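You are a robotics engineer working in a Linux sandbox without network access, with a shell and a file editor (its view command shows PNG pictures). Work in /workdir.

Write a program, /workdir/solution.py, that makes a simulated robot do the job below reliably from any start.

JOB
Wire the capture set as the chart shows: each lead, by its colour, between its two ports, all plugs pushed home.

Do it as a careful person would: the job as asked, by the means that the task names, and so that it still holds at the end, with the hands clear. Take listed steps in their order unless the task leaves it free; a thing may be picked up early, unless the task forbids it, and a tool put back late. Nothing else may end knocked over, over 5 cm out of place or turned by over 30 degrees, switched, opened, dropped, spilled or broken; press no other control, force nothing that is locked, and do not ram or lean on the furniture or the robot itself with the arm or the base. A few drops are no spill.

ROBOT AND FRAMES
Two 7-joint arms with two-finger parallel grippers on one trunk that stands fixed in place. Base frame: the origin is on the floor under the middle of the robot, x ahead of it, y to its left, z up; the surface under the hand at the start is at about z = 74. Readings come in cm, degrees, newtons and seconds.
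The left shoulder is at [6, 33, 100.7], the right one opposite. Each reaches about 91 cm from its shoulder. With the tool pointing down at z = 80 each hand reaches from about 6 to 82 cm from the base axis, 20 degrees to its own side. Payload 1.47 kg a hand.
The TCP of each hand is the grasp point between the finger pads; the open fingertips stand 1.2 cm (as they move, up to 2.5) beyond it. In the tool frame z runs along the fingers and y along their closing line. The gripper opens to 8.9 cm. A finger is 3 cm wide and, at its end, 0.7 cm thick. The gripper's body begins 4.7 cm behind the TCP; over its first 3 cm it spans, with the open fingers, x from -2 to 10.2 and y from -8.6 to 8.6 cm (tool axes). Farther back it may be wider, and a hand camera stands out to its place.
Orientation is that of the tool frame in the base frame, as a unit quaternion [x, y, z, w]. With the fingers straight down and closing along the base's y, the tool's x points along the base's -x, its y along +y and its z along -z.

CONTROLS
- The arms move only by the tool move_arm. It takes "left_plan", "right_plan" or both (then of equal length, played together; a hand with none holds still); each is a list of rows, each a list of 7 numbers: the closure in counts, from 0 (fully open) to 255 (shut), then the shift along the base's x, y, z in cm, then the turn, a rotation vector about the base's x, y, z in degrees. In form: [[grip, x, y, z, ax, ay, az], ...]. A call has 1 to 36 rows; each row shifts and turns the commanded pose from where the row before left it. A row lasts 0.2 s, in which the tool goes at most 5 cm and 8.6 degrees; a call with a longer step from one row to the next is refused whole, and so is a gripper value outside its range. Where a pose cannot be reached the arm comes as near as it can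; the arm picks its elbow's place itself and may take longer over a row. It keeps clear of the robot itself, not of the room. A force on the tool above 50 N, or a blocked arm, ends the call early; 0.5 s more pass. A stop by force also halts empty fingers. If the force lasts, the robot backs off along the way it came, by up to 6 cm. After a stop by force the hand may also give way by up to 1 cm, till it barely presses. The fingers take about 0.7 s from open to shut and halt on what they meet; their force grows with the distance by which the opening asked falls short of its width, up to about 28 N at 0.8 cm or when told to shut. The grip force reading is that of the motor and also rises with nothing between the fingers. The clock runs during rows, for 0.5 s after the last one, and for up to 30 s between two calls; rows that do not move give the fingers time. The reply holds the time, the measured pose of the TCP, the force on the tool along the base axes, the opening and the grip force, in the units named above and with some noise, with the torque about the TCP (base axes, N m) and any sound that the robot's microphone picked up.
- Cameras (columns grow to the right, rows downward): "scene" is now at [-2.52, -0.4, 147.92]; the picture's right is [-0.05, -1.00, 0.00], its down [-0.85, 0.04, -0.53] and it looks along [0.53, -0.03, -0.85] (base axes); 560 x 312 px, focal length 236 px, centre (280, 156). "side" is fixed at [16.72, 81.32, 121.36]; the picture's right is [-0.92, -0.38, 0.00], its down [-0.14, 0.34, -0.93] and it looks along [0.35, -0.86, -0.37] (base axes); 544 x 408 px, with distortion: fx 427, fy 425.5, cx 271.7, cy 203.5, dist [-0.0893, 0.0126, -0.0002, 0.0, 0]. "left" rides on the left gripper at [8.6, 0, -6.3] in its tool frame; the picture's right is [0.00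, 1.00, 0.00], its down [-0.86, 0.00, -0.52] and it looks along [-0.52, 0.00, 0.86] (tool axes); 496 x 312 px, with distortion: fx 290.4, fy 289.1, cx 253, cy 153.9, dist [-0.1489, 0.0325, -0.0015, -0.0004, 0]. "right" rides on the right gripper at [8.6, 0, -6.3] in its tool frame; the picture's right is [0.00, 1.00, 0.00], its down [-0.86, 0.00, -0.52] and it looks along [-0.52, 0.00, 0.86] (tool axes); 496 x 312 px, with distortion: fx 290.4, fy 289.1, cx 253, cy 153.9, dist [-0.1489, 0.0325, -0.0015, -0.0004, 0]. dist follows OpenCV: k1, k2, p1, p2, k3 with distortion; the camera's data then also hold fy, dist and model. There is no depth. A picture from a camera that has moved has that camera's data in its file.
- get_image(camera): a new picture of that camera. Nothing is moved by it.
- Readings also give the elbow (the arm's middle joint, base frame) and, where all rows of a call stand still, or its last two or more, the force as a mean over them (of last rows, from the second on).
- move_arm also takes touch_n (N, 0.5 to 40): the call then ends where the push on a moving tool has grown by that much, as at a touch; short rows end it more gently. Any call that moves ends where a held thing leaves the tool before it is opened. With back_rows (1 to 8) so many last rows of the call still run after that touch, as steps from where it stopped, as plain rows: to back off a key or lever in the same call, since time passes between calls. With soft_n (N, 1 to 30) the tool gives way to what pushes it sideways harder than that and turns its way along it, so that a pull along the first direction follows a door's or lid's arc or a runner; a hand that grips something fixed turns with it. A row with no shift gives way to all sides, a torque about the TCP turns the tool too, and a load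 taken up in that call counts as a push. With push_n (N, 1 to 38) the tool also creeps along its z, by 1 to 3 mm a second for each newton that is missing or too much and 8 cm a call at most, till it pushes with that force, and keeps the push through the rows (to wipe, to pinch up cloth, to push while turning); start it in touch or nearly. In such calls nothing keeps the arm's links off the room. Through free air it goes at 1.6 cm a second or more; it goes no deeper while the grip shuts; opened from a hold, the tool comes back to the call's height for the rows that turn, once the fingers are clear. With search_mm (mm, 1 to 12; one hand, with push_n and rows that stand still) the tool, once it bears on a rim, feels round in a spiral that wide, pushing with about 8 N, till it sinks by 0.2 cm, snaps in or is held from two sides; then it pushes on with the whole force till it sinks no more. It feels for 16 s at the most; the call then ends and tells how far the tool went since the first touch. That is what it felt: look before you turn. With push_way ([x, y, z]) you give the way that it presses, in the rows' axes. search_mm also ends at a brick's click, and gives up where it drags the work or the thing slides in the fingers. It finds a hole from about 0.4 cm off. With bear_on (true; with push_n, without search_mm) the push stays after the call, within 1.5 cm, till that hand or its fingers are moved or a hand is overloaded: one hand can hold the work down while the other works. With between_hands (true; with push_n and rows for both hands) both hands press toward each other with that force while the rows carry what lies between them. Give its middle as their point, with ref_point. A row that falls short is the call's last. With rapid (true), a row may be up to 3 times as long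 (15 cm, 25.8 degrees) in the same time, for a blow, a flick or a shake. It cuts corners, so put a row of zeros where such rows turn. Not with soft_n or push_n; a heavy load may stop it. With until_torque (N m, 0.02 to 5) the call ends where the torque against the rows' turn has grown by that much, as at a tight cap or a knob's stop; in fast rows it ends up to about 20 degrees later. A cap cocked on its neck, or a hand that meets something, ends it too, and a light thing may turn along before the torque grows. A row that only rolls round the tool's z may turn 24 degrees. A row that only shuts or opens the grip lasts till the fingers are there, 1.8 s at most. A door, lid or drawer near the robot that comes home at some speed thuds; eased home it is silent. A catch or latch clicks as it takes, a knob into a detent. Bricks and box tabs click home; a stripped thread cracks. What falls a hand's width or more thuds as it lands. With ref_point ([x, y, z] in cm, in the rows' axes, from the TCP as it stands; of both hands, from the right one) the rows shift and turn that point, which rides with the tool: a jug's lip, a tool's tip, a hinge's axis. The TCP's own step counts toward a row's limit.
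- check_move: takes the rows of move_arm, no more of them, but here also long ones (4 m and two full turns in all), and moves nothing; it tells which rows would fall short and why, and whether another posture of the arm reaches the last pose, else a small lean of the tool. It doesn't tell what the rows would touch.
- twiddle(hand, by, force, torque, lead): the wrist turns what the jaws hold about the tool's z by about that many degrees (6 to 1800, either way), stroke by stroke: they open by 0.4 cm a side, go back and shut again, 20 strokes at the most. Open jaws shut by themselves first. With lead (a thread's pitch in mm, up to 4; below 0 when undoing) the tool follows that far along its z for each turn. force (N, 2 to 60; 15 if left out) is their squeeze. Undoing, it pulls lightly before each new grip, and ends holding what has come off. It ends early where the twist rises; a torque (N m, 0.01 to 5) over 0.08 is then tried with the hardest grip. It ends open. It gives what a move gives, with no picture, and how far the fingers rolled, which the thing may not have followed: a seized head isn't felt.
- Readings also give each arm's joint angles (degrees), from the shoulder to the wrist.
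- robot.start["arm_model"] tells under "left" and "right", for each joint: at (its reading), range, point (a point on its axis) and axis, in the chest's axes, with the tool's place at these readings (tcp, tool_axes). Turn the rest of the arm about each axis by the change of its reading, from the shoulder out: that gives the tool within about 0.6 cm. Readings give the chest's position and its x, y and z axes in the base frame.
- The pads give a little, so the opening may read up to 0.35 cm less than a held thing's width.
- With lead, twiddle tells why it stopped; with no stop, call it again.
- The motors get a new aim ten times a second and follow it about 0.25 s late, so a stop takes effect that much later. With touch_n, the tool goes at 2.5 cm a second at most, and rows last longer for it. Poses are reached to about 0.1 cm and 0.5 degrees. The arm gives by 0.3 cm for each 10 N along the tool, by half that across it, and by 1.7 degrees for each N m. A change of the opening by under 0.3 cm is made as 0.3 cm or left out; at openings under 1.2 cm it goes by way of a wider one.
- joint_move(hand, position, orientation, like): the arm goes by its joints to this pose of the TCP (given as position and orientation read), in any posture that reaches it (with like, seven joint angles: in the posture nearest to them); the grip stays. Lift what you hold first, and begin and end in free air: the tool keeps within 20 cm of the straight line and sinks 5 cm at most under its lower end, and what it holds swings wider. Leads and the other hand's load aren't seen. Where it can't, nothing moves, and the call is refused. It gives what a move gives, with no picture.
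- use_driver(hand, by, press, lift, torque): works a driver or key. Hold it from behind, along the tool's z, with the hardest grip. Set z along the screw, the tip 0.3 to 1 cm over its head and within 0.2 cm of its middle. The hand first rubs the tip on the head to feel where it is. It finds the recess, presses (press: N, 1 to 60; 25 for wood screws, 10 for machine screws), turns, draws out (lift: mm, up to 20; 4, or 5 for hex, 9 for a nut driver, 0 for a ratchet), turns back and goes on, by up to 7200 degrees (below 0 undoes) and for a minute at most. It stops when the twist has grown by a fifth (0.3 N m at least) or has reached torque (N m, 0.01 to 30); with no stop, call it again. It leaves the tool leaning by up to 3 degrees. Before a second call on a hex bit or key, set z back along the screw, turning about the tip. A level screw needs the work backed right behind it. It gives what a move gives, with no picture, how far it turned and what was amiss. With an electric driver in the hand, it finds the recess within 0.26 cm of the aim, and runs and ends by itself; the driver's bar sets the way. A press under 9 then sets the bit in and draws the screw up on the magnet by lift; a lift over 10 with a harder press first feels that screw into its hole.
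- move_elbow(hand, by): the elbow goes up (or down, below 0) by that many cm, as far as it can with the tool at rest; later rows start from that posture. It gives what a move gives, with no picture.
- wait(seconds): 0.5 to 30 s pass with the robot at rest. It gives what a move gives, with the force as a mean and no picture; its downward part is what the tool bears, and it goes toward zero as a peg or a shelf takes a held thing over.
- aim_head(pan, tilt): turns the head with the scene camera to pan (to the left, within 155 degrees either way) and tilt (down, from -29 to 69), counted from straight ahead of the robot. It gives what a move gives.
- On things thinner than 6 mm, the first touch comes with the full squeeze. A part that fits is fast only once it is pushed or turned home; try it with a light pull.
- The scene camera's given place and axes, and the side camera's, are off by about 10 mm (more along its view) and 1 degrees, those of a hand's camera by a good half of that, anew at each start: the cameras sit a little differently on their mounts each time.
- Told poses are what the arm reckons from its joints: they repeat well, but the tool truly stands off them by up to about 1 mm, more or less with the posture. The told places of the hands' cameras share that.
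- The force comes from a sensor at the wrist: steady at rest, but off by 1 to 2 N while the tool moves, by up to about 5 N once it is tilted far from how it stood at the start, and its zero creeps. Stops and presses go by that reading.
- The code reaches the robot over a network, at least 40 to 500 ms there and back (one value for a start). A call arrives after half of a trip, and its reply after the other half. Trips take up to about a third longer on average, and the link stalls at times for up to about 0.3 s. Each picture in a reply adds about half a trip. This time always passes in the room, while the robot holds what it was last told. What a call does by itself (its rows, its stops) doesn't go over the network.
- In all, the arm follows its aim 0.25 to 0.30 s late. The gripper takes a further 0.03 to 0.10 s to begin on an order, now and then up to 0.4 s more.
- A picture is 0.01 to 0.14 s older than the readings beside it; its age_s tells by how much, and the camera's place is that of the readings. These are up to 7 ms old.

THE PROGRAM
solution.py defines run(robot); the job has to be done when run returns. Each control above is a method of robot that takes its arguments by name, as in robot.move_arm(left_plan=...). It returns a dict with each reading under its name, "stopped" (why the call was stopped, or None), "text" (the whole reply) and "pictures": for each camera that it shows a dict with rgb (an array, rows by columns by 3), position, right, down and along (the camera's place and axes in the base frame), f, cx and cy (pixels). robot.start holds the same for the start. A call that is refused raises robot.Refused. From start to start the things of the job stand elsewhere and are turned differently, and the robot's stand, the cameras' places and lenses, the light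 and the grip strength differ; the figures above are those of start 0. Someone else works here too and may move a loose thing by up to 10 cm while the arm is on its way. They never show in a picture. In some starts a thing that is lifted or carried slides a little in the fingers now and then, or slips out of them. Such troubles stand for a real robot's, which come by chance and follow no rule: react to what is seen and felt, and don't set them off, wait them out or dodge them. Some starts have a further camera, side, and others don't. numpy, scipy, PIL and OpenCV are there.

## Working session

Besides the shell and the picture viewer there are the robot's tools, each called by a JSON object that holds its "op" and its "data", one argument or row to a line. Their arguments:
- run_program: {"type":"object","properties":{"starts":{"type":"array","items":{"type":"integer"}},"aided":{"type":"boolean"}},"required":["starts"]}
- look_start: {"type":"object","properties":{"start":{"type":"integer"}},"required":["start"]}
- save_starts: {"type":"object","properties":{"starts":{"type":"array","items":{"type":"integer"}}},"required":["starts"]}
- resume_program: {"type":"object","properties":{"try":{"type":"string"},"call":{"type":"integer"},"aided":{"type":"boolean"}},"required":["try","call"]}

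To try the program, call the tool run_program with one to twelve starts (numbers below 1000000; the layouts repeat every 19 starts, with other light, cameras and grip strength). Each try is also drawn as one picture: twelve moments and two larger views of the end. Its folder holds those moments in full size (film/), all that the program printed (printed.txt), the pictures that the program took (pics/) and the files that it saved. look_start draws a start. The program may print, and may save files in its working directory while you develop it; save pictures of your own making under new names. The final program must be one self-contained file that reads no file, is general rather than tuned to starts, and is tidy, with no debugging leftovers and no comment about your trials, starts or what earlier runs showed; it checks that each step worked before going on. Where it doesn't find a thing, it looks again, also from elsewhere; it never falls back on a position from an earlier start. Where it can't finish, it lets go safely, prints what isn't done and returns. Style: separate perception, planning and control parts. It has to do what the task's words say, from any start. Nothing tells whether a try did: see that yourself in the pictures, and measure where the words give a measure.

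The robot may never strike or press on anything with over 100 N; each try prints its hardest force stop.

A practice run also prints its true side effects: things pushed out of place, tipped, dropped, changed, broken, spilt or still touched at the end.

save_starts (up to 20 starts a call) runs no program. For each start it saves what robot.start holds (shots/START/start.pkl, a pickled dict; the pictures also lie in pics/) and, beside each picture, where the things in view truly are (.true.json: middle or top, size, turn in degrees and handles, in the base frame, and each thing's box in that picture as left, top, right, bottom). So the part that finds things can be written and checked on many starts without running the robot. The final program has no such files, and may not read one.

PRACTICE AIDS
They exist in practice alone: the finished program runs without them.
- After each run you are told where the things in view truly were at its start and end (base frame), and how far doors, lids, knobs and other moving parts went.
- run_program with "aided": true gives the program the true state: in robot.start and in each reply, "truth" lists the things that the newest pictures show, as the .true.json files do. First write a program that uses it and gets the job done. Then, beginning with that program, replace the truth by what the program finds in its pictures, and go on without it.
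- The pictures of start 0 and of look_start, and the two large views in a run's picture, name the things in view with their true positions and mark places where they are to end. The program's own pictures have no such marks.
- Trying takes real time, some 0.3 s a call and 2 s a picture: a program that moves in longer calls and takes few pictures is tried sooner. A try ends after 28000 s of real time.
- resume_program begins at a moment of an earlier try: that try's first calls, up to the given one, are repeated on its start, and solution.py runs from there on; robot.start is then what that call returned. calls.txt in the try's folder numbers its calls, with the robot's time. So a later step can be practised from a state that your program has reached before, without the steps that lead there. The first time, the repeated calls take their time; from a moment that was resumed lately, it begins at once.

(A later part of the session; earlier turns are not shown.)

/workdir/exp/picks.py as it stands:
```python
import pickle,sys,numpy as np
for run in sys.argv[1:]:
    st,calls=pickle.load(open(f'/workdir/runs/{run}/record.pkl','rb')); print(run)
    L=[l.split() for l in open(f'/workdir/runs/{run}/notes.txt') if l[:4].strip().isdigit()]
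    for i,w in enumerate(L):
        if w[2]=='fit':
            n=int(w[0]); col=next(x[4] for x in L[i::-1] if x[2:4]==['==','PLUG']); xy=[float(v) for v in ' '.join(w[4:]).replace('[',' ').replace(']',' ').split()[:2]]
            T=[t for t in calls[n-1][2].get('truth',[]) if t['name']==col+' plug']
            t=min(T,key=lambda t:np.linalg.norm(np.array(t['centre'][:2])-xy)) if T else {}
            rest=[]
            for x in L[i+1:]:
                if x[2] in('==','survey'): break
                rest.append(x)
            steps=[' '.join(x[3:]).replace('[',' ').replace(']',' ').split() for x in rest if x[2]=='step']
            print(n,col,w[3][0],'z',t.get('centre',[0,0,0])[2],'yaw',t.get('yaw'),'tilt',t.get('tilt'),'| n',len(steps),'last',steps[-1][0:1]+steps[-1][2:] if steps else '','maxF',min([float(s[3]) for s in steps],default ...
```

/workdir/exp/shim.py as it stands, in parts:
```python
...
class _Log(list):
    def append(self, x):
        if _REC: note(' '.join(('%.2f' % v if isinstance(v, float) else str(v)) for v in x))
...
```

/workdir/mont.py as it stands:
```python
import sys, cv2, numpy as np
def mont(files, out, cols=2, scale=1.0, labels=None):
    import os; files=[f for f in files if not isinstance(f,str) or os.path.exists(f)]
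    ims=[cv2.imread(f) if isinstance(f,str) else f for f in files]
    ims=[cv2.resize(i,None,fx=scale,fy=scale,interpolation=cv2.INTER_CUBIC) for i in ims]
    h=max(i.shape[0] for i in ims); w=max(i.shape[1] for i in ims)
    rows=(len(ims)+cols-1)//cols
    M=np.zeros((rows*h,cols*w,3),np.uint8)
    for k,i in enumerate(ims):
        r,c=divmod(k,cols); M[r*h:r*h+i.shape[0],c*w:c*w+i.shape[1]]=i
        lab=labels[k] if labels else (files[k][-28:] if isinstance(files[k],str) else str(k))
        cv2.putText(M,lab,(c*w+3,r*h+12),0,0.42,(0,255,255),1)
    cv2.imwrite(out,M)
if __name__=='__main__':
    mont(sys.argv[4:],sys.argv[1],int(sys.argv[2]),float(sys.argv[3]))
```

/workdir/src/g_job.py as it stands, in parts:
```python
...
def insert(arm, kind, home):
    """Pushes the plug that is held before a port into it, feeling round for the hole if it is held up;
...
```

View /workdir/runs/024_start19/film.png

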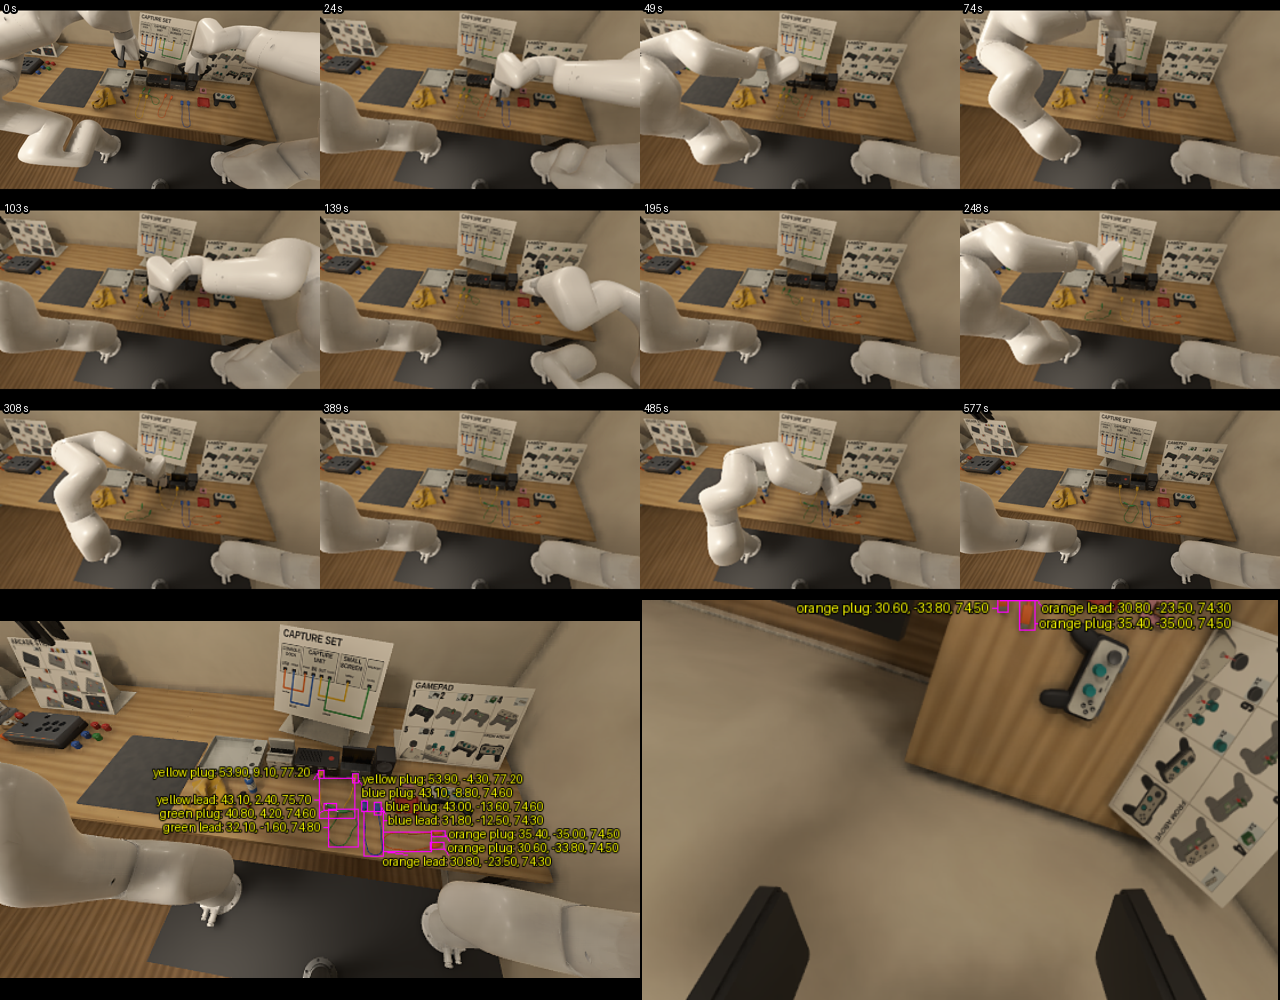

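```bash
cd /workdir && python3 exp/picks.py 024_start{19,21,23,24,29,30,31,33,34,35,37} | cut -c1-170; grep -h stereo runs/024_*/notes.txt | awk '{printf "%s:%s ",$4,$5}'
```

```text
024_start19
132 yellow l z 74.6 yaw -86.0 tilt 90 | n 6 last ['-0.04', '79.34', '-11.', '-1.', '-1.', 'True'] maxF -14.0  
162 yellow l z 74.6 yaw -57.0 tilt 90 | n 6 last ['0.05', '79.39', '-12.', '-0.', '-1.', 'True'] maxF -15.0  
024_start21
144 orange r z 74.5 yaw -87.0 tilt 90 | n 6 last ['-0.11', '79.46', '-12.', '1.', '-1.', 'True'] maxF -14.0  
174 orange r z 74.5 yaw -130.0 tilt 90 | n 6 last ['-0.1', '79.43', '-12.', '0.', '0.', 'True'] maxF -13.0  
204 yellow r z 74.6 yaw -81.0 tilt 90 | n 5 last ['-0.13', '79.38', '-10.', '0.', '-0.', 'True'] maxF -11.0  
234 yellow l z 74.6 yaw -58.0 tilt 90 | n 6 last ['0.03', '79.43', '-12.', '0.', '-0.', 'True'] maxF -14.0  
325 green r z 74.6 yaw -91.0 tilt 88 | n 12 last ['-0.4', '79.53', '-24.', '-1.', '3.', 'False'] maxF -24.0 search the green plug does not
385 green r z 74.6 yaw -87.0 tilt 88 | n 10 last ['-0.35', '79.46', '-24.', '-0.', '4.', 'False'] maxF -24.0 search the green plug does not
442 green r z 74.6 yaw -86.0 tilt 89 | n 7 last ['-0.01', '79.35', '-11.', '-0.', '-0.', 'True'] maxF -14.0  
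474 green l z 74.6 yaw -32.0 tilt 87 | n 12 last ['-0.33', '79.35', '-23.', '0.', '4.', 'False'] maxF -24.0 search the green plug does not
514 green l z 74.7 yaw -29.0 tilt 86 | n 11 last ['-0.49', '79.39', '-24.', '3.', '4.', 'False'] maxF -24.0 search the green plug does not
553 green l z 74.7 yaw -28.0 tilt 85 | n 12 last ['-0.48', '79.52', '-24.', '3.', '1.', 'False'] maxF -24.0 search the green plug does not
764 blue r z 74.6 yaw 46.0 tilt 90 | n 6 last ['-0.15', '79.47', '-13.', '1.', '-1.', 'True'] maxF -15.0  
794 blue r z 74.6 yaw 64.0 tilt 90 | n 6 last ['-0.04', '79.34', '-13.', '0.', '-0.', 'True'] maxF -15.0  
824 green r z 74.6 yaw -103.0 tilt 88 | n 12 last ['-0.32', '79.39', '-24.', '-2.', '3.', 'False'] maxF -25.0 search the green plug does not
864 green r z 74.6 yaw -103.0 tilt 87 | n 11 last ['-0.48', '79.52', '-24.', '-1.', '3.', 'False'] maxF -24.0 search the green plug does not
903 green r z 74.6 yaw -102.0 tilt 87 | n 11 last ['-0.45', '79.39', '-23.', '1.', '2.', 'False'] maxF -24.0 search the green plug does not
942 green r z 74.6 yaw -103.0 tilt 88 | n 10 last ['-0.07', '79.31', '-15.', '-1.', '1.', 'True'] maxF -23.0 search 
978 green r z 74.6 yaw -123.0 tilt 90 | n 7 last ['-0.02', '79.38', '-10.', '1.', '-3.', 'True'] maxF -15.0  
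024_start23
190 yellow l z 74.6 yaw -99.0 tilt 90 | n 6 last ['0.05', '79.43', '-11.', '0.', '0.', 'True'] maxF -14.0  
220 yellow l z 74.6 yaw -20.0 tilt 90 | n 5 last ['-0.2', '79.29', '-11.', '-0.', '-0.', 'True'] maxF -14.0  
249 orange l z 74.5 yaw -86.0 tilt 90 | n 5 last ['-0.04', '79.46', '-10.', '-0.', '-2.', 'True'] maxF -14.0  
278 orange l z 74.5 yaw -157.0 tilt 90 | n 6 last ['0.01', '79.4', '-12.', '-0.', '-3.', 'True'] maxF -16.0  
369 blue l z 74.6 yaw -93.0 tilt 90 | n 5 last ['-0.03', '79.3', '-10.', '0.', '1.', 'True'] maxF -10.0  
407 blue r z 74.6 yaw -164.0 tilt 90 | n 6 last ['-0.12', '79.27', '-12.', '0.', '-1.', 'True'] maxF -14.0  
457 green r z 74.6 yaw -93.0 tilt 90 | n 6 last ['-0.28', '79.31', '-11.', '1.', '-1.', 'True'] maxF -12.0  
487 green r z 74.6 yaw -52.0 tilt 90 | n 7 last ['-0.2', '79.37', '-12.', '1.', '-0.', 'True'] maxF -15.0  
024_start24
127 orange l z 74.5 yaw -82.0 tilt 90 | n 5 last ['-0.06', '79.45', '-9.', '-0.', '0.', 'True'] maxF -10.0  
156 orange l z 74.5 yaw -138.0 tilt 90 | n 5 last ['-0.06', '79.41', '-11.', '-1.', '-1.', 'True'] maxF -13.0  
206 blue l z 74.6 yaw -94.0 tilt 90 | n 6 last ['0.08', '79.37', '-14.', '0.', '-1.', 'True'] maxF -14.0  
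236 blue l z 74.6 yaw -139.0 tilt 90 | n 6 last ['-0.02', '79.51', '-13.', '0.', '1.', 'True'] maxF -14.0  
266 yellow l z 75.0 yaw -97.0 tilt 90 | n 0 last  maxF 0  the yellow plug is not
279 yellow l z 75.0 yaw -97.0 tilt 90 | n 0 last  maxF 0  the yellow plug is not
292 yellow l z 75.0 yaw -97.0 tilt 90 | n 0 last  maxF 0  the yellow plug is not
305 yellow l z 75.0 yaw -97.0 tilt 90 | n 0 last  maxF 0  the yellow plug is not
318 yellow l z 75.0 yaw -97.0 tilt 90 | n 0 last  maxF 0  the yellow plug is not
331 yellow l z 75.0 yaw -97.0 tilt 90 | n 0 last  maxF 0  the yellow plug is not done: these leads are not
024_start29
161 orange r z 74.5 yaw -85.0 tilt 90 | n 7 last ['0.07', '79.37', '-13.', '-0.', '-0.', 'True'] maxF -15.0  
192 orange r z 74.5 yaw -160.0 tilt 90 | n 6 last ['0.03', '79.33', '-12.', '0.', '-0.', 'True'] maxF -13.0  
263 green r z 74.6 yaw -94.0 tilt 90 | n 8 last ['0.14', '79.3', '-13.', '0.', '0.', 'True'] maxF -15.0  
323 green r z 74.6 yaw -126.0 tilt 90 | n 7 last ['0.1', '79.3', '-12.', '0.', '0.', 'True'] maxF -12.0  
429 yellow r z 74.6 yaw -86.0 tilt 90 | n 0 last  maxF 0  the fingers met something beside
613 yellow r z 74.6 yaw -92.0 tilt 90 | n 6 last ['0.02', '79.39', '-12.', '0.', '-1.', 'True'] maxF -15.0  
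672 yellow l z 74.6 yaw -38.0 tilt 90 | n 0 last  maxF 0  the fingers met something beside
717 yellow l z 74.6 yaw -39.0 tilt 90 | n 0 last  maxF 0  the fingers met something beside
761 yellow r z 74.6 yaw -38.0 tilt 90 | n 6 last ['-0.08', '79.31', '-13.', '1.', '-1.', 'True'] maxF -16.0  
024_start30
110 green r z 74.6 yaw -82.0 tilt 90 | n 7 last ['0.1', '79.28', '-10.', '-1.', '-1.', 'True'] maxF -12.0  
146 green l z 74.6 yaw 10.0 tilt 90 | n 8 last ['0.1', '79.3', '-13.', '-0.', '-0.', 'True'] maxF -15.0  
178 blue l z 74.6 yaw -95.0 tilt 90 | n 6 last ['0.04', '79.37', '-11.', '-0.', '-1.', 'True'] maxF -14.0  
208 blue l z 74.6 yaw -125.0 tilt 90 | n 6 last ['0.12', '79.29', '-10.', '-0.', '-1.', 'True'] maxF -13.0  
258 orange l z 74.6 yaw -96.0 tilt 88 | n 6 last ['-0.01', '79.38', '-11.', '-1.', '-1.', 'True'] maxF -15.0  
288 orange l z 74.5 yaw -124.0 tilt 90 | n 5 last ['-0.04', '79.36', '-11.', '0.', '-0.', 'True'] maxF -12.0  
338 yellow r z 74.6 yaw -96.0 tilt 90 | n 6 last ['-0.01', '79.29', '-12.', '-0.', '-0.', 'True'] maxF -15.0  
368 yellow r z 74.6 yaw -124.0 tilt 89 | n 7 last ['0.14', '79.47', '-17.', '-0.', '-0.', 'True'] maxF -18.0  
024_start31
116 green r z 74.6 yaw -100.0 tilt 90 | n 7 last ['-0.07', '79.54', '-10.', '1.', '-1.', 'True'] maxF -14.0  
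147 green r z 74.6 yaw -40.0 tilt 90 | n 7 last ['0.02', '79.28', '-10.', '1.', '-1.', 'True'] maxF -12.0  
178 yellow r z 74.6 yaw -74.0 tilt 90 | n 6 last ['-0.04', '79.42', '-12.', '1.', '-1.', 'True'] maxF -15.0  
208 yellow r z 74.6 yaw -31.0 tilt 90 | n 6 last ['-0.07', '79.33', '-12.', '1.', '-1.', 'True'] maxF -14.0  
281 orange l z 74.5 yaw -109.0 tilt 90 | n 6 last ['0.02', '79.47', '-11.', '-1.', '-2.', 'True'] maxF -15.0  
311 orange l z 74.5 yaw -127.0 tilt 90 | n 5 last ['-0.09', '79.44', '-12.', '0.', '-2.', 'True'] maxF -12.0  
399 blue l z 74.6 yaw -98.0 tilt 90 | n 6 last ['0.15', '79.43', '-10.', '-0.', '-1.', 'True'] maxF -13.0  
429 blue l z 74.6 yaw -119.0 tilt 90 | n 6 last ['-0.03', '79.36', '-12.', '-1.', '-2.', 'True'] maxF -16.0  
024_start33
125 yellow r z 74.6 yaw -78.0 tilt 90 | n 5 last ['-0.05', '79.33', '-9.', '1.', '-0.', 'True'] maxF -12.0  
154 yellow r z 74.6 yaw -48.0 tilt 90 | n 6 last ['0.05', '79.4', '-12.', '-0.', '0.', 'True'] maxF -14.0  
225 green r z 74.6 yaw -114.0 tilt 90 | n 7 last ['0.05', '79.28', '-11.', '0.', '-1.', 'True'] maxF -13.0  
256 green r z 74.9 yaw -41.0 tilt 70 | n 8 last ['0.14', '79.43', '-15.', '0.', '1.', 'True'] maxF -15.0  
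319 orange r z 74.5 yaw -110.0 tilt 90 | n 6 last ['-0.06', '79.39', '-12.', '1.', '-1.', 'True'] maxF -14.0  
349 orange r z 74.5 yaw -121.0 tilt 90 | n 6 last ['-0.08', '79.41', '-12.', '-0.', '0.', 'True'] maxF -13.0  
418 blue r z 74.6 yaw -97.0 tilt 89 | n 7 last ['0.1', '79.42', '-12.', '1.', '-1.', 'True'] maxF -15.0  
449 blue r z 74.6 yaw -117.0 tilt 90 | n 6 last ['0.02', '79.37', '-11.', '1.', '-1.', 'True'] maxF -13.0  
024_start34
113 orange l z 74.5 yaw -94.0 tilt 90 | n 6 last ['0.14', '79.46', '-12.', '0.', '-0.', 'True'] maxF -14.0  
143 orange l z 74.5 yaw -131.0 tilt 90 | n 6 last ['0.08', '79.47', '-14.', '0.', '1.', 'True'] maxF -14.0  
193 green l z 74.6 yaw -91.0 tilt 90 | n 9 last ['0.16', '79.35', '-16.', '1.', '1.', 'True'] maxF -16.0  
226 green l z 74.6 yaw -45.0 tilt 90 | n 7 last ['0.05', '79.33', '-10.', '-0.', '-2.', 'True'] maxF -14.0  
338 yellow l z 74.6 yaw -85.0 tilt 90 | n 6 last ['0.01', '79.47', '-10.', '-0.', '-1.', 'True'] maxF -14.0  
368 yellow l z 74.7 yaw -24.0 tilt 86 | n 11 last ['-0.25', '79.55', '-23.', '1.', '3.', 'False'] maxF -23.0 search the yellow plug does not
407 yellow l z 74.7 yaw -22.0 tilt 86 | n 9 last ['-0.07', '79.45', '-24.', '1.', '1.', 'False'] maxF -24.0  
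459 blue l z 74.6 yaw -94.0 tilt 90 | n 6 last ['0.09', '79.37', '-11.', '-0.', '-2.', 'True'] maxF -15.0  
489 blue l z 74.6 yaw -73.0 tilt 87 | n 6 last ['0.2', '79.37', '-12.', '-0.', '-1.', 'True'] maxF -14.0  
024_start35
134 orange l z 74.5 yaw -90.0 tilt 90 | n 5 last ['-0.12', '79.43', '-11.', '-0.', '-0.', 'True'] maxF -14.0  
164 orange r z 74.5 yaw -132.0 tilt 90 | n 6 last ['-0.07', '79.46', '-13.', '-0.', '-0.', 'True'] maxF -14.0  
213 yellow r z 74.6 yaw -101.0 tilt 90 | n 5 last ['-0.1', '79.39', '-11.', '0.', '-0.', 'True'] maxF -12.0  
242 yellow r z 74.6 yaw -51.0 tilt 90 | n 5 last ['-0.21', '79.36', '-11.', '0.', '-1.', 'True'] maxF -13.0  
271 blue r z 74.6 yaw -100.0 tilt 89 | n 7 last ['-0.05', '79.39', '-16.', '-2.', '-0.', 'True'] maxF -16.0  
302 blue r z 74.6 yaw -121.0 tilt 90 | n 6 last ['-0.04', '79.39', '-11.', '0.', '0.', 'True'] maxF -13.0  
351 green r z 74.6 yaw -94.0 tilt 90 | n 7 last ['-0.05', '79.37', '-11.', '1.', '-1.', 'True'] maxF -14.0  
382 green r z 74.7 yaw -56.0 tilt 85 | n 11 last ['-0.54', '79.49', '-23.', '-2.', '3.', 'False'] maxF -23.0 search the green plug does not
421 green r z 74.7 yaw -54.0 tilt 85 | n 10 last ['-0.66', '79.39', '-22.', '-3.', '-1.', 'False'] maxF -23.0 search the green plug does not
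460 green l z 74.7 yaw -51.0 tilt 84 | n 12 last ['-0.48', '79.51', '-25.', '1.', '3.', 'False'] maxF -25.0 search the green plug does not
539 green r z 74.6 yaw -99.0 tilt 88 | n 11 last ['-0.43', '79.47', '-22.', '-1.', '2.', 'False'] maxF -24.0 search the green plug does not
578 green r z 74.6 yaw -99.0 tilt 88 | n 11 last ['-0.53', '79.47', '-24.', '-4.', '3.', 'False'] maxF -24.0 search the green plug does not
617 green r z 74.6 yaw -100.0 tilt 88 | n 7 last ['-0.07', '79.39', '-13.', '0.', '0.', 'True'] maxF -15.0  
648 green r z 74.6 yaw -126.0 tilt 90 | n 7 last ['-0.03', '79.34', '-11.', '-0.', '-1.', 'True'] maxF -13.0  
024_start37
263 blue l z 74.6 yaw -92.0 tilt 90 | n 5 last ['0.01', '79.33', '-10.', '-0.', '-1.', 'True'] maxF -13.0  
296 blue l z 74.6 yaw -121.0 tilt 90 | n 5 last ['-0.02', '79.36', '-9.', '-1.', '-2.', 'True'] maxF -12.0  
329 orange l z 76.5 yaw -45.0 tilt 90 | n 0 last  maxF 0  the orange plug is not
366 green l z 74.6 yaw -90.0 tilt 90 | n 8 last ['0.09', '79.39', '-15.', '1.', '0.', 'True'] maxF -15.0  
414 green l z 74.6 yaw -60.0 tilt 90 | n 7 last ['0.03', '79.33', '-10.', '-1.', '-2.', 'True'] maxF -14.0  
452 orange l z 74.8 yaw -107.0 tilt 90 | n 0 last  maxF 0  the orange plug is not
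465 orange l z 74.8 yaw -107.0 tilt 90 | n 0 last  maxF 0  the orange plug is not
478 orange l z 74.8 yaw -107.0 tilt 90 | n 0 last  maxF 0  the orange plug is not
13:0.67 13:0.67 13:0.22 13:0.61 13:0.96 13:0.34 13:1.00 13:-0.20 13:0.66 13:-0.33 13:-3.15 13:-3.58 13:2.94 13:4.17 13:-0.13 13:-0.11 13:-0.42 13:0.50 13:2.14 13:-0.21 13:2.13 13:-0.23 13:0.72 13:1.98 13:1.20 13:2.23 13:0.96 13:0.28 13:0.18 13:2.50 13:2.13 13:-0.19 13:3.80 13:-1.73 13:-5.49 13:8.19 13:1.84 13:0.76 13:1.45 13:2.70 13:2.36 13:-2.01 13:1.38 13:2.43 13:2.16 13:0.95 13:1.63 13:0.79 13:2.10 13:4.02 13:-1.49 13:0.01 13:1.42 13:1.22 13:1.36 13:0.63 13:0.31 13:1.06 13:1.33 13:0.83 13:0.86 13:4.62 13:1.04 13:0.48 13:2.68 13:-18.74 13:1.11 13:0.78 13:-0.11 13:3.46 13:0.71 13:1.48 13:2.92 13:2.07 13:-0.14 13:-1.87 13:-1.71 13:2.45 13:-1.39 13:0.40 13:0.39 13:1.33 13:-0.02 13:1.18 13:3.11 13:1.31 13:-3.45 13:-5.00 13:-5.30 13:-0.16 13:-1.27 13:-0.91 13:2.16 13:1.20 13:3.60 13:0.00 13:1.78 13:1.73 13:0.00 13:0.00 13:0.00 
```

```bash
cd /workdir && for s in 21 29 37; do echo "--- $s"; grep -E "==|!!|STOP|REFUSED|Trace|Error|cross|HEARD|pinch" runs/024_start$s/notes.txt | grep -v "HEARD snap" | cut -c1-4,12-120 | head -90; done; grep STOP runs/024_start24/notes.txt
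```

```text
--- 21
  58 cross ('green', 'orange') {('green', 'orange')}
  58 == CARRY green -> [ 26.59 -52.52] 90 
  62 pinch right [28.5  -5.36 74.26] 118.69 1.40 2.00 2.97 112.54
  79 == CARRY orange -> [22.09  3.48] 0.0 
  82 pinch right [19.96 -1.18 74.26] -125.16 2.20 0.25 -0.06 22.10
  99 == CARRY yellow -> [ 22.09 -10.52] 0.0 
 102 pinch right [21.85 10.12 74.26] 282.54 2.20 0.00 -0.16 -18.76
 118 == CARRY orange -> [22.09  9.48] 0.0 
 121 pinch right [21.79  3.4  74.26] 261.85 2.20 0.25 -0.19 -4.27
 138 == PLUG orange [39.7 14.6] 0 -> 18.4
 168 == PLUG orange [39.4  4.6] -42 -> 7.5
 198 == PLUG yellow [ 39.3 -13.2] 6 -> -14.3
 227 == PLUG yellow [40.1 -4.4] 36 -> -0.9
 258 == CARRY blue -> [22.09  9.48] 0.0 
 266 pinch right [ 30.74 -29.37  74.26] -151.86 1.40 8.25 3.06 -24.72
 282 == CARRY green -> [22.09 -2.52] 0.0 
 285 pinch right [ 25.39 -53.97  74.26] -163.36 2.20 0.25 -0.09 -90.91
 302 == CARRY blue -> [22.09  9.48] 0.0 
 305 pinch right [17.82 11.04 74.26] 5.06 2.20 2.75 0.88 0.91
 311 !! Setback: the fingers did not get the cable alone.
 319 == PLUG green [39.2 -8.2] 0 -> -24.5
 351 !! Setback: the green plug does not go into its port.
 359 == CARRY green -> [22.09 -2.52] 0.0 
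 362 pinch right [21.57 -7.87 74.26] 112.78 2.20 0.25 -0.20 -13.84
 379 == PLUG green [38.7 -8.2] 0 -> -24.5
 409 !! Setback: the green plug does not go into its port.
 417 == CARRY green -> [22.09 -2.52] 0.0 
 420 pinch right [21.08 -6.38 74.26] 94.46 2.20 0.00 -0.26 -0.27
 436 == PLUG green [38.9 -8.4] 0 -> -24.5
 467 == PLUG green [38.8  1.3] 60 -> -5.1
 500 !! Setback: the green plug does not go into its port.
 508 == PLUG green [38.6  1.6] 60 -> -5.1
 539 !! Setback: the green plug does not go into its port.
 547 == PLUG green [38.6  1.6] 60 -> -5.1
 579 !! Setback: the green plug does not go into its port.
 587 == UNPLUG green -24.5
 596 HEARD pop
 606 == CARRY green -> [ 22.09 -12.52] 0.0 
 609 pinch right [ 21.87 -10.29  74.26] -105.98 2.20 0.25 -0.26 23.65
 625 == CARRY blue -> [22.09  9.48] 0.0 
 628 pinch right [17.47  7.72 74.26] -17.13 2.20 1.50 0.54 -18.24
 634 !! Setback: the fingers did not get the cable alone.
 642 == CARRY blue -> [22.09  9.48] 0.0 
 645 pinch right [17.06  7.92 74.26] -28.30 2.20 1.50 0.48 -9.50
 651 !! Setback: the fingers did not get the cable alone.
 659 == CARRY blue -> [22.09  9.48] 0.0 
 662 pinch right [19.39  7.61 74.26] 6.05 2.20 3.75 1.07 -14.39
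 681 == CARRY blue -> [22.09  7.48] 0.0 
 684 pinch right [20.23  8.91 74.26] 337.30 1.80 2.25 0.71 5.36
 700 == CARRY blue -> [22.09  7.48] 0.0 
 703 pinch right [21.47  7.26 74.26] 330.50 1.80 1.75 0.50 -1.29
 719 == CARRY blue -> [22.09  9.48] 0.0 
 722 pinch right [21.92  7.26 74.26] 306.73 1.80 1.00 0.29 6.25
 739 == CARRY blue -> [22.09  9.48] 0.0 
 742 pinch right [21.75  9.6  74.26] 305.98 2.20 0.75 0.11 -1.15
 758 == PLUG blue [37.5 10.9] -42 -> 13.6
 788 == PLUG blue [41.1  4.3] -24 -> 3.3
 818 == PLUG green [38.3 -8.4] -12 -> -5.1
 850 !! Setback: the green plug does not go into its port.
 858 == PLUG green [39.2  -8.47] -12 -> -5.1
 889 !! Setback: the green plug does not go into its port.
 897 == PLUG green [39.3 -8.5] -12 -> -5.1
 928 !! Setback: the green plug does not go into its port.
 936 == PLUG green [40.9 -8.8] -12 -> -5.1
 972 == PLUG green [ 39.6 -18.4] -36 -> -24.5
 997 == INSPECT
1032 !! Done: all plugs were seen home in their ports.
--- 29
  58 cross ('green', 'orange') {('green', 'orange')}
  58 == CARRY green -> [ 26.53 -52.52] 90 
  62 pinch right [29.49 -0.62 74.2 ] 109.51 1.40 1.50 2.16 96.07
  79 == CARRY orange -> [22.03  5.48] 0.0 
  82 pinch right [16.89 -2.35 74.2 ] 94.07 2.20 0.00 -0.17 -8.60
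  87 !! Setback: the fingers did not get the cable alone.
  95 == CARRY orange -> [22.03  5.48] 0.0 
 102 pinch right [16.94 -2.28 74.2 ] -87.03 2.20 0.25 -0.09 -14.77
 107 !! Setback: the fingers did not get the cable alone.
 115 == CARRY green -> [ 22.03 -10.52] 0.0 
 118 pinch right [ 25.29 -53.51  74.2 ] 190.21 2.20 0.25 -0.23 -90.96
 135 == CARRY yellow -> [ 26.53 -52.52] 90 
 138 pinch right [25.99 21.63 74.2 ] 64.66 2.20 0.00 -0.17 -252.78
 155 == PLUG orange [34.4  2. ] 6 -> 18.4
 186 == PLUG orange [36.5 -1.9] -72 -> 7.5
 216 == CARRY blue -> [22.03  9.48] 0.0 
 220 pinch left [ 23.67 -22.89  74.2 ] -151.27 2.20 6.25 2.06 -25.26
 257 == PLUG green [38.6 -6.4] 0 -> -5.1
 317 == PLUG green [ 40.  -14.8] -36 -> -24.5
 376 == CARRY yellow -> [22.03 -4.52] 0.0 
 379 pinch right [ 26.22 -52.7   74.2 ] 166.00 2.20 0.00 -0.28 -82.79
 423 == PLUG yellow [39.5 -6.6] 6 -> -14.3
 431 !! Setback: the fingers met something beside the plug.
 458 == CARRY blue -> [ 26.53 -48.52] 90 
 465 pinch right [27.83 10.31 74.2 ] 180.84 2.20 9.50 8.75 86.53
 509 == CARRY yellow -> [22.03  9.48] 0.0 
 512 pinch right [21.62 -4.83 74.2 ] -91.03 2.20 0.25 -0.19 -14.28
 557 == CARRY yellow -> [22.03  1.48] 0.0 
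 560 pinch right [21.85 10.04 74.2 ] -105.77 2.20 0.00 -0.28 7.50
 607 == PLUG yellow [39.4 -2.4] 0 -> -14.3
 665 == PLUG yellow [39.6  7.2] 54 -> -0.9
 674 !! Setback: the fingers met something beside the plug.
 710 == PLUG yellow [40.   6.8] 54 -> -0.9
 719 !! Setback: the fingers met something beside the plug.
 755 == PLUG yellow [40.1  6.3] 54 -> -0.9
 813 !! Setback: no loose lead is to be seen.
 849 !! Setback: no loose lead is to be seen.
 885 !! Setback: no loose lead is to be seen.
 921 !! Setback: no loose lead is to be seen.
 957 !! Setback: no loose lead is to be seen.
 993 !! Setback: no loose lead is to be seen.
 997 !! Not done: these leads are not wired: blue.
--- 37
  61 cross ('green', 'orange') {('green', 'orange'), ('orange', 'green')}
  63 cross ('green', 'yellow') {('yellow', 'green')}
  65 cross ('orange', 'yellow') {('orange', 'yellow')}
  65 == CARRY blue -> [ 32.03 -12.49] 0.0 
  69 pinch right [27.68 -2.75 74.22] 77.49 2.20 0.00 -0.18 12.85
  85 == CARRY orange -> [32.03  1.51] 0.0 
  88 pinch right [41.1   7.24 74.22] 149.68 1.40 6.75 2.46 30.33
 104 == CARRY yellow -> [ 36.53 -21.49] -90 
 107 pinch right [33.98 12.34 74.22] 113.98 2.20 0.25 3.89 236.14
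 130 == CARRY green -> [32.03 23.51] 0.0 
 134 pinch left [32.57 16.29 74.22] 271.09 2.20 0.00 -0.15 3.58
 154 == CARRY green -> [32.03  9.51] 0.0 
 157 pinch left [31.64 23.19 74.22] 96.40 2.20 0.25 -0.20 2.10
 173 == CARRY orange -> [32.03 21.51] 0.0 
 176 !! Setback: the lead is not where it was seen.
 182 == CARRY blue -> [32.03 23.51] 0.0 
 185 pinch left [ 31.69 -12.65  74.22] -86.07 2.20 0.00 -0.29 -2.83
 209 cross ('green', 'orange') set()
 209 == CARRY green -> [32.03 -8.49] 0.0 
 213 pinch left [31.71  9.06 74.22] 283.97 2.20 0.25 -0.20 -7.00
 234 == CARRY blue -> [32.03 19.51] 0.0 
 237 pinch left [31.75 23.46 74.22] 92.04 2.20 0.25 -0.20 2.80
 257 == PLUG blue [49.3 24.8] 0 -> 23.6
 290 == PLUG blue [50.2 14.4] -30 -> 13.3
 323 == PLUG orange [46.3  2.2] 12 -> 28.4
 329 !! Setback: the orange plug is not where it was seen.
 336 == CARRY orange -> [32.03 15.51] 0.0 
 339 pinch left [40.71  1.62 74.22] 179.45 2.20 8.00 8.26 -15.65
 360 == PLUG green [ 48.7 -13.4] 0 -> -14.5
 408 == PLUG green [50.4 -3.6] 30 -> 4.9
 446 == PLUG orange [31.5 15.2] 174 -> 28.4
 452 !! Setback: the orange plug is not where it was seen.
 459 == PLUG orange [35.  14.6] 156 -> 28.4
 465 !! Setback: the orange plug is not where it was seen.
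 472 == PLUG orange [35.  14.6] 156 -> 28.4
 478 !! Setback: the orange plug is not where it was seen.
 489 == CARRY orange -> [32.03 15.51] 0.0 
 496 pinch left [29.72 16.39 74.22] 154.57 2.20 9.50 8.74 17.94
 504 STOP stopped in row 11 (left hand): the held thing left the tool; the commanded pose is now the measured one
 504 HEARD thud
 505 !! Setback: the left hand did not get where it was sent: stopped in row 11 (left hand): the held thing left 
 513 == CARRY orange -> [32.03 13.51] 0.0 
 524 !! Setback: there is no steady place to take the cable.
 530 == CARRY orange -> [32.03 13.51] 0.0 
 541 !! Setback: there is no steady place to take the cable.
 545 !! Not done: these leads are not wired: orange, yellow.
```

```bash
cd /workdir && cat exp/surveys.py; cat > /tmp/m.py <<'E'
import sys,glob,cv2; sys.path.insert(0,'/workdir')
from mont import mont
import pickle,numpy as np
# usage: run:call ... (picture at or before the call; survey pairs are merged)
ims=[];labs=[]
for a in sys.argv[2:]:
    r,n=a.split(':'); n=int(n)
    if '_' not in r: r=sorted(glob.glob(f'/workdir/runs/*_start{r}'))[-1].split('/')[-1]
    fs=[f for f in sorted(glob.glob(f'/workdir/runs/{r}/p[0-9]*.jpg')) if int(f[-8:-4])<=n]
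    im=cv2.imread(fs[-1])
    if len(fs)>1 and int(fs[-1][-8:-4])-int(fs[-2][-8:-4])==2:
        b=cv2.imread(fs[-2])
        if np.median(np.abs(im.astype(int)-b))<5: im=np.where((cv2.blur(im.max(2),(3,3))>cv2.blur(b.max(2),(3,3)))[...,None],im,b)
    ims.append(np.ascontiguousarray(im[::-1,::-1])); labs.append(r+':'+fs[-1][-8:-4])
mont(ims,'/workdir/v/a.png',int(sys.argv[1]),1.0,labs)
E
python3 /tmp/m.py 3 24:100 24:121 24:266 26:56 26:60 29:216 29:226 29:465 29:813 37:85 37:104 37:329 37:452 21:258 21:282
```

```text
import sys,re,glob,os; sys.path.insert(0,'/workdir')
from mont import mont
import cv2
run,a,b=sys.argv[1],int(sys.argv[2]),int(sys.argv[3])
ims=[];lab=[]
L=open(f'/workdir/runs/{run}/notes.txt').read().splitlines()
for i,l in enumerate(L):
    w=l.split()
    if len(w)>2 and w[2]=='survey' and a<=int(w[0])<=b:
        n=int(w[0]); P=[cv2.imread(f'/workdir/runs/{run}/p{k:04d}.jpg') for k in (n,n-2) if os.path.exists(f'/workdir/runs/{run}/p{k:04d}.jpg')]
        im=P[0] if len(P)<2 else cv2.max(*P)
        nx=next((x.split('== ')[1] for x in L[i:] if '== ' in x),'')
        ims.append(im); lab.append(f'{n} {nx[:34]}')
mont(ims,'/workdir/v/a.png',4,labels=lab)
```

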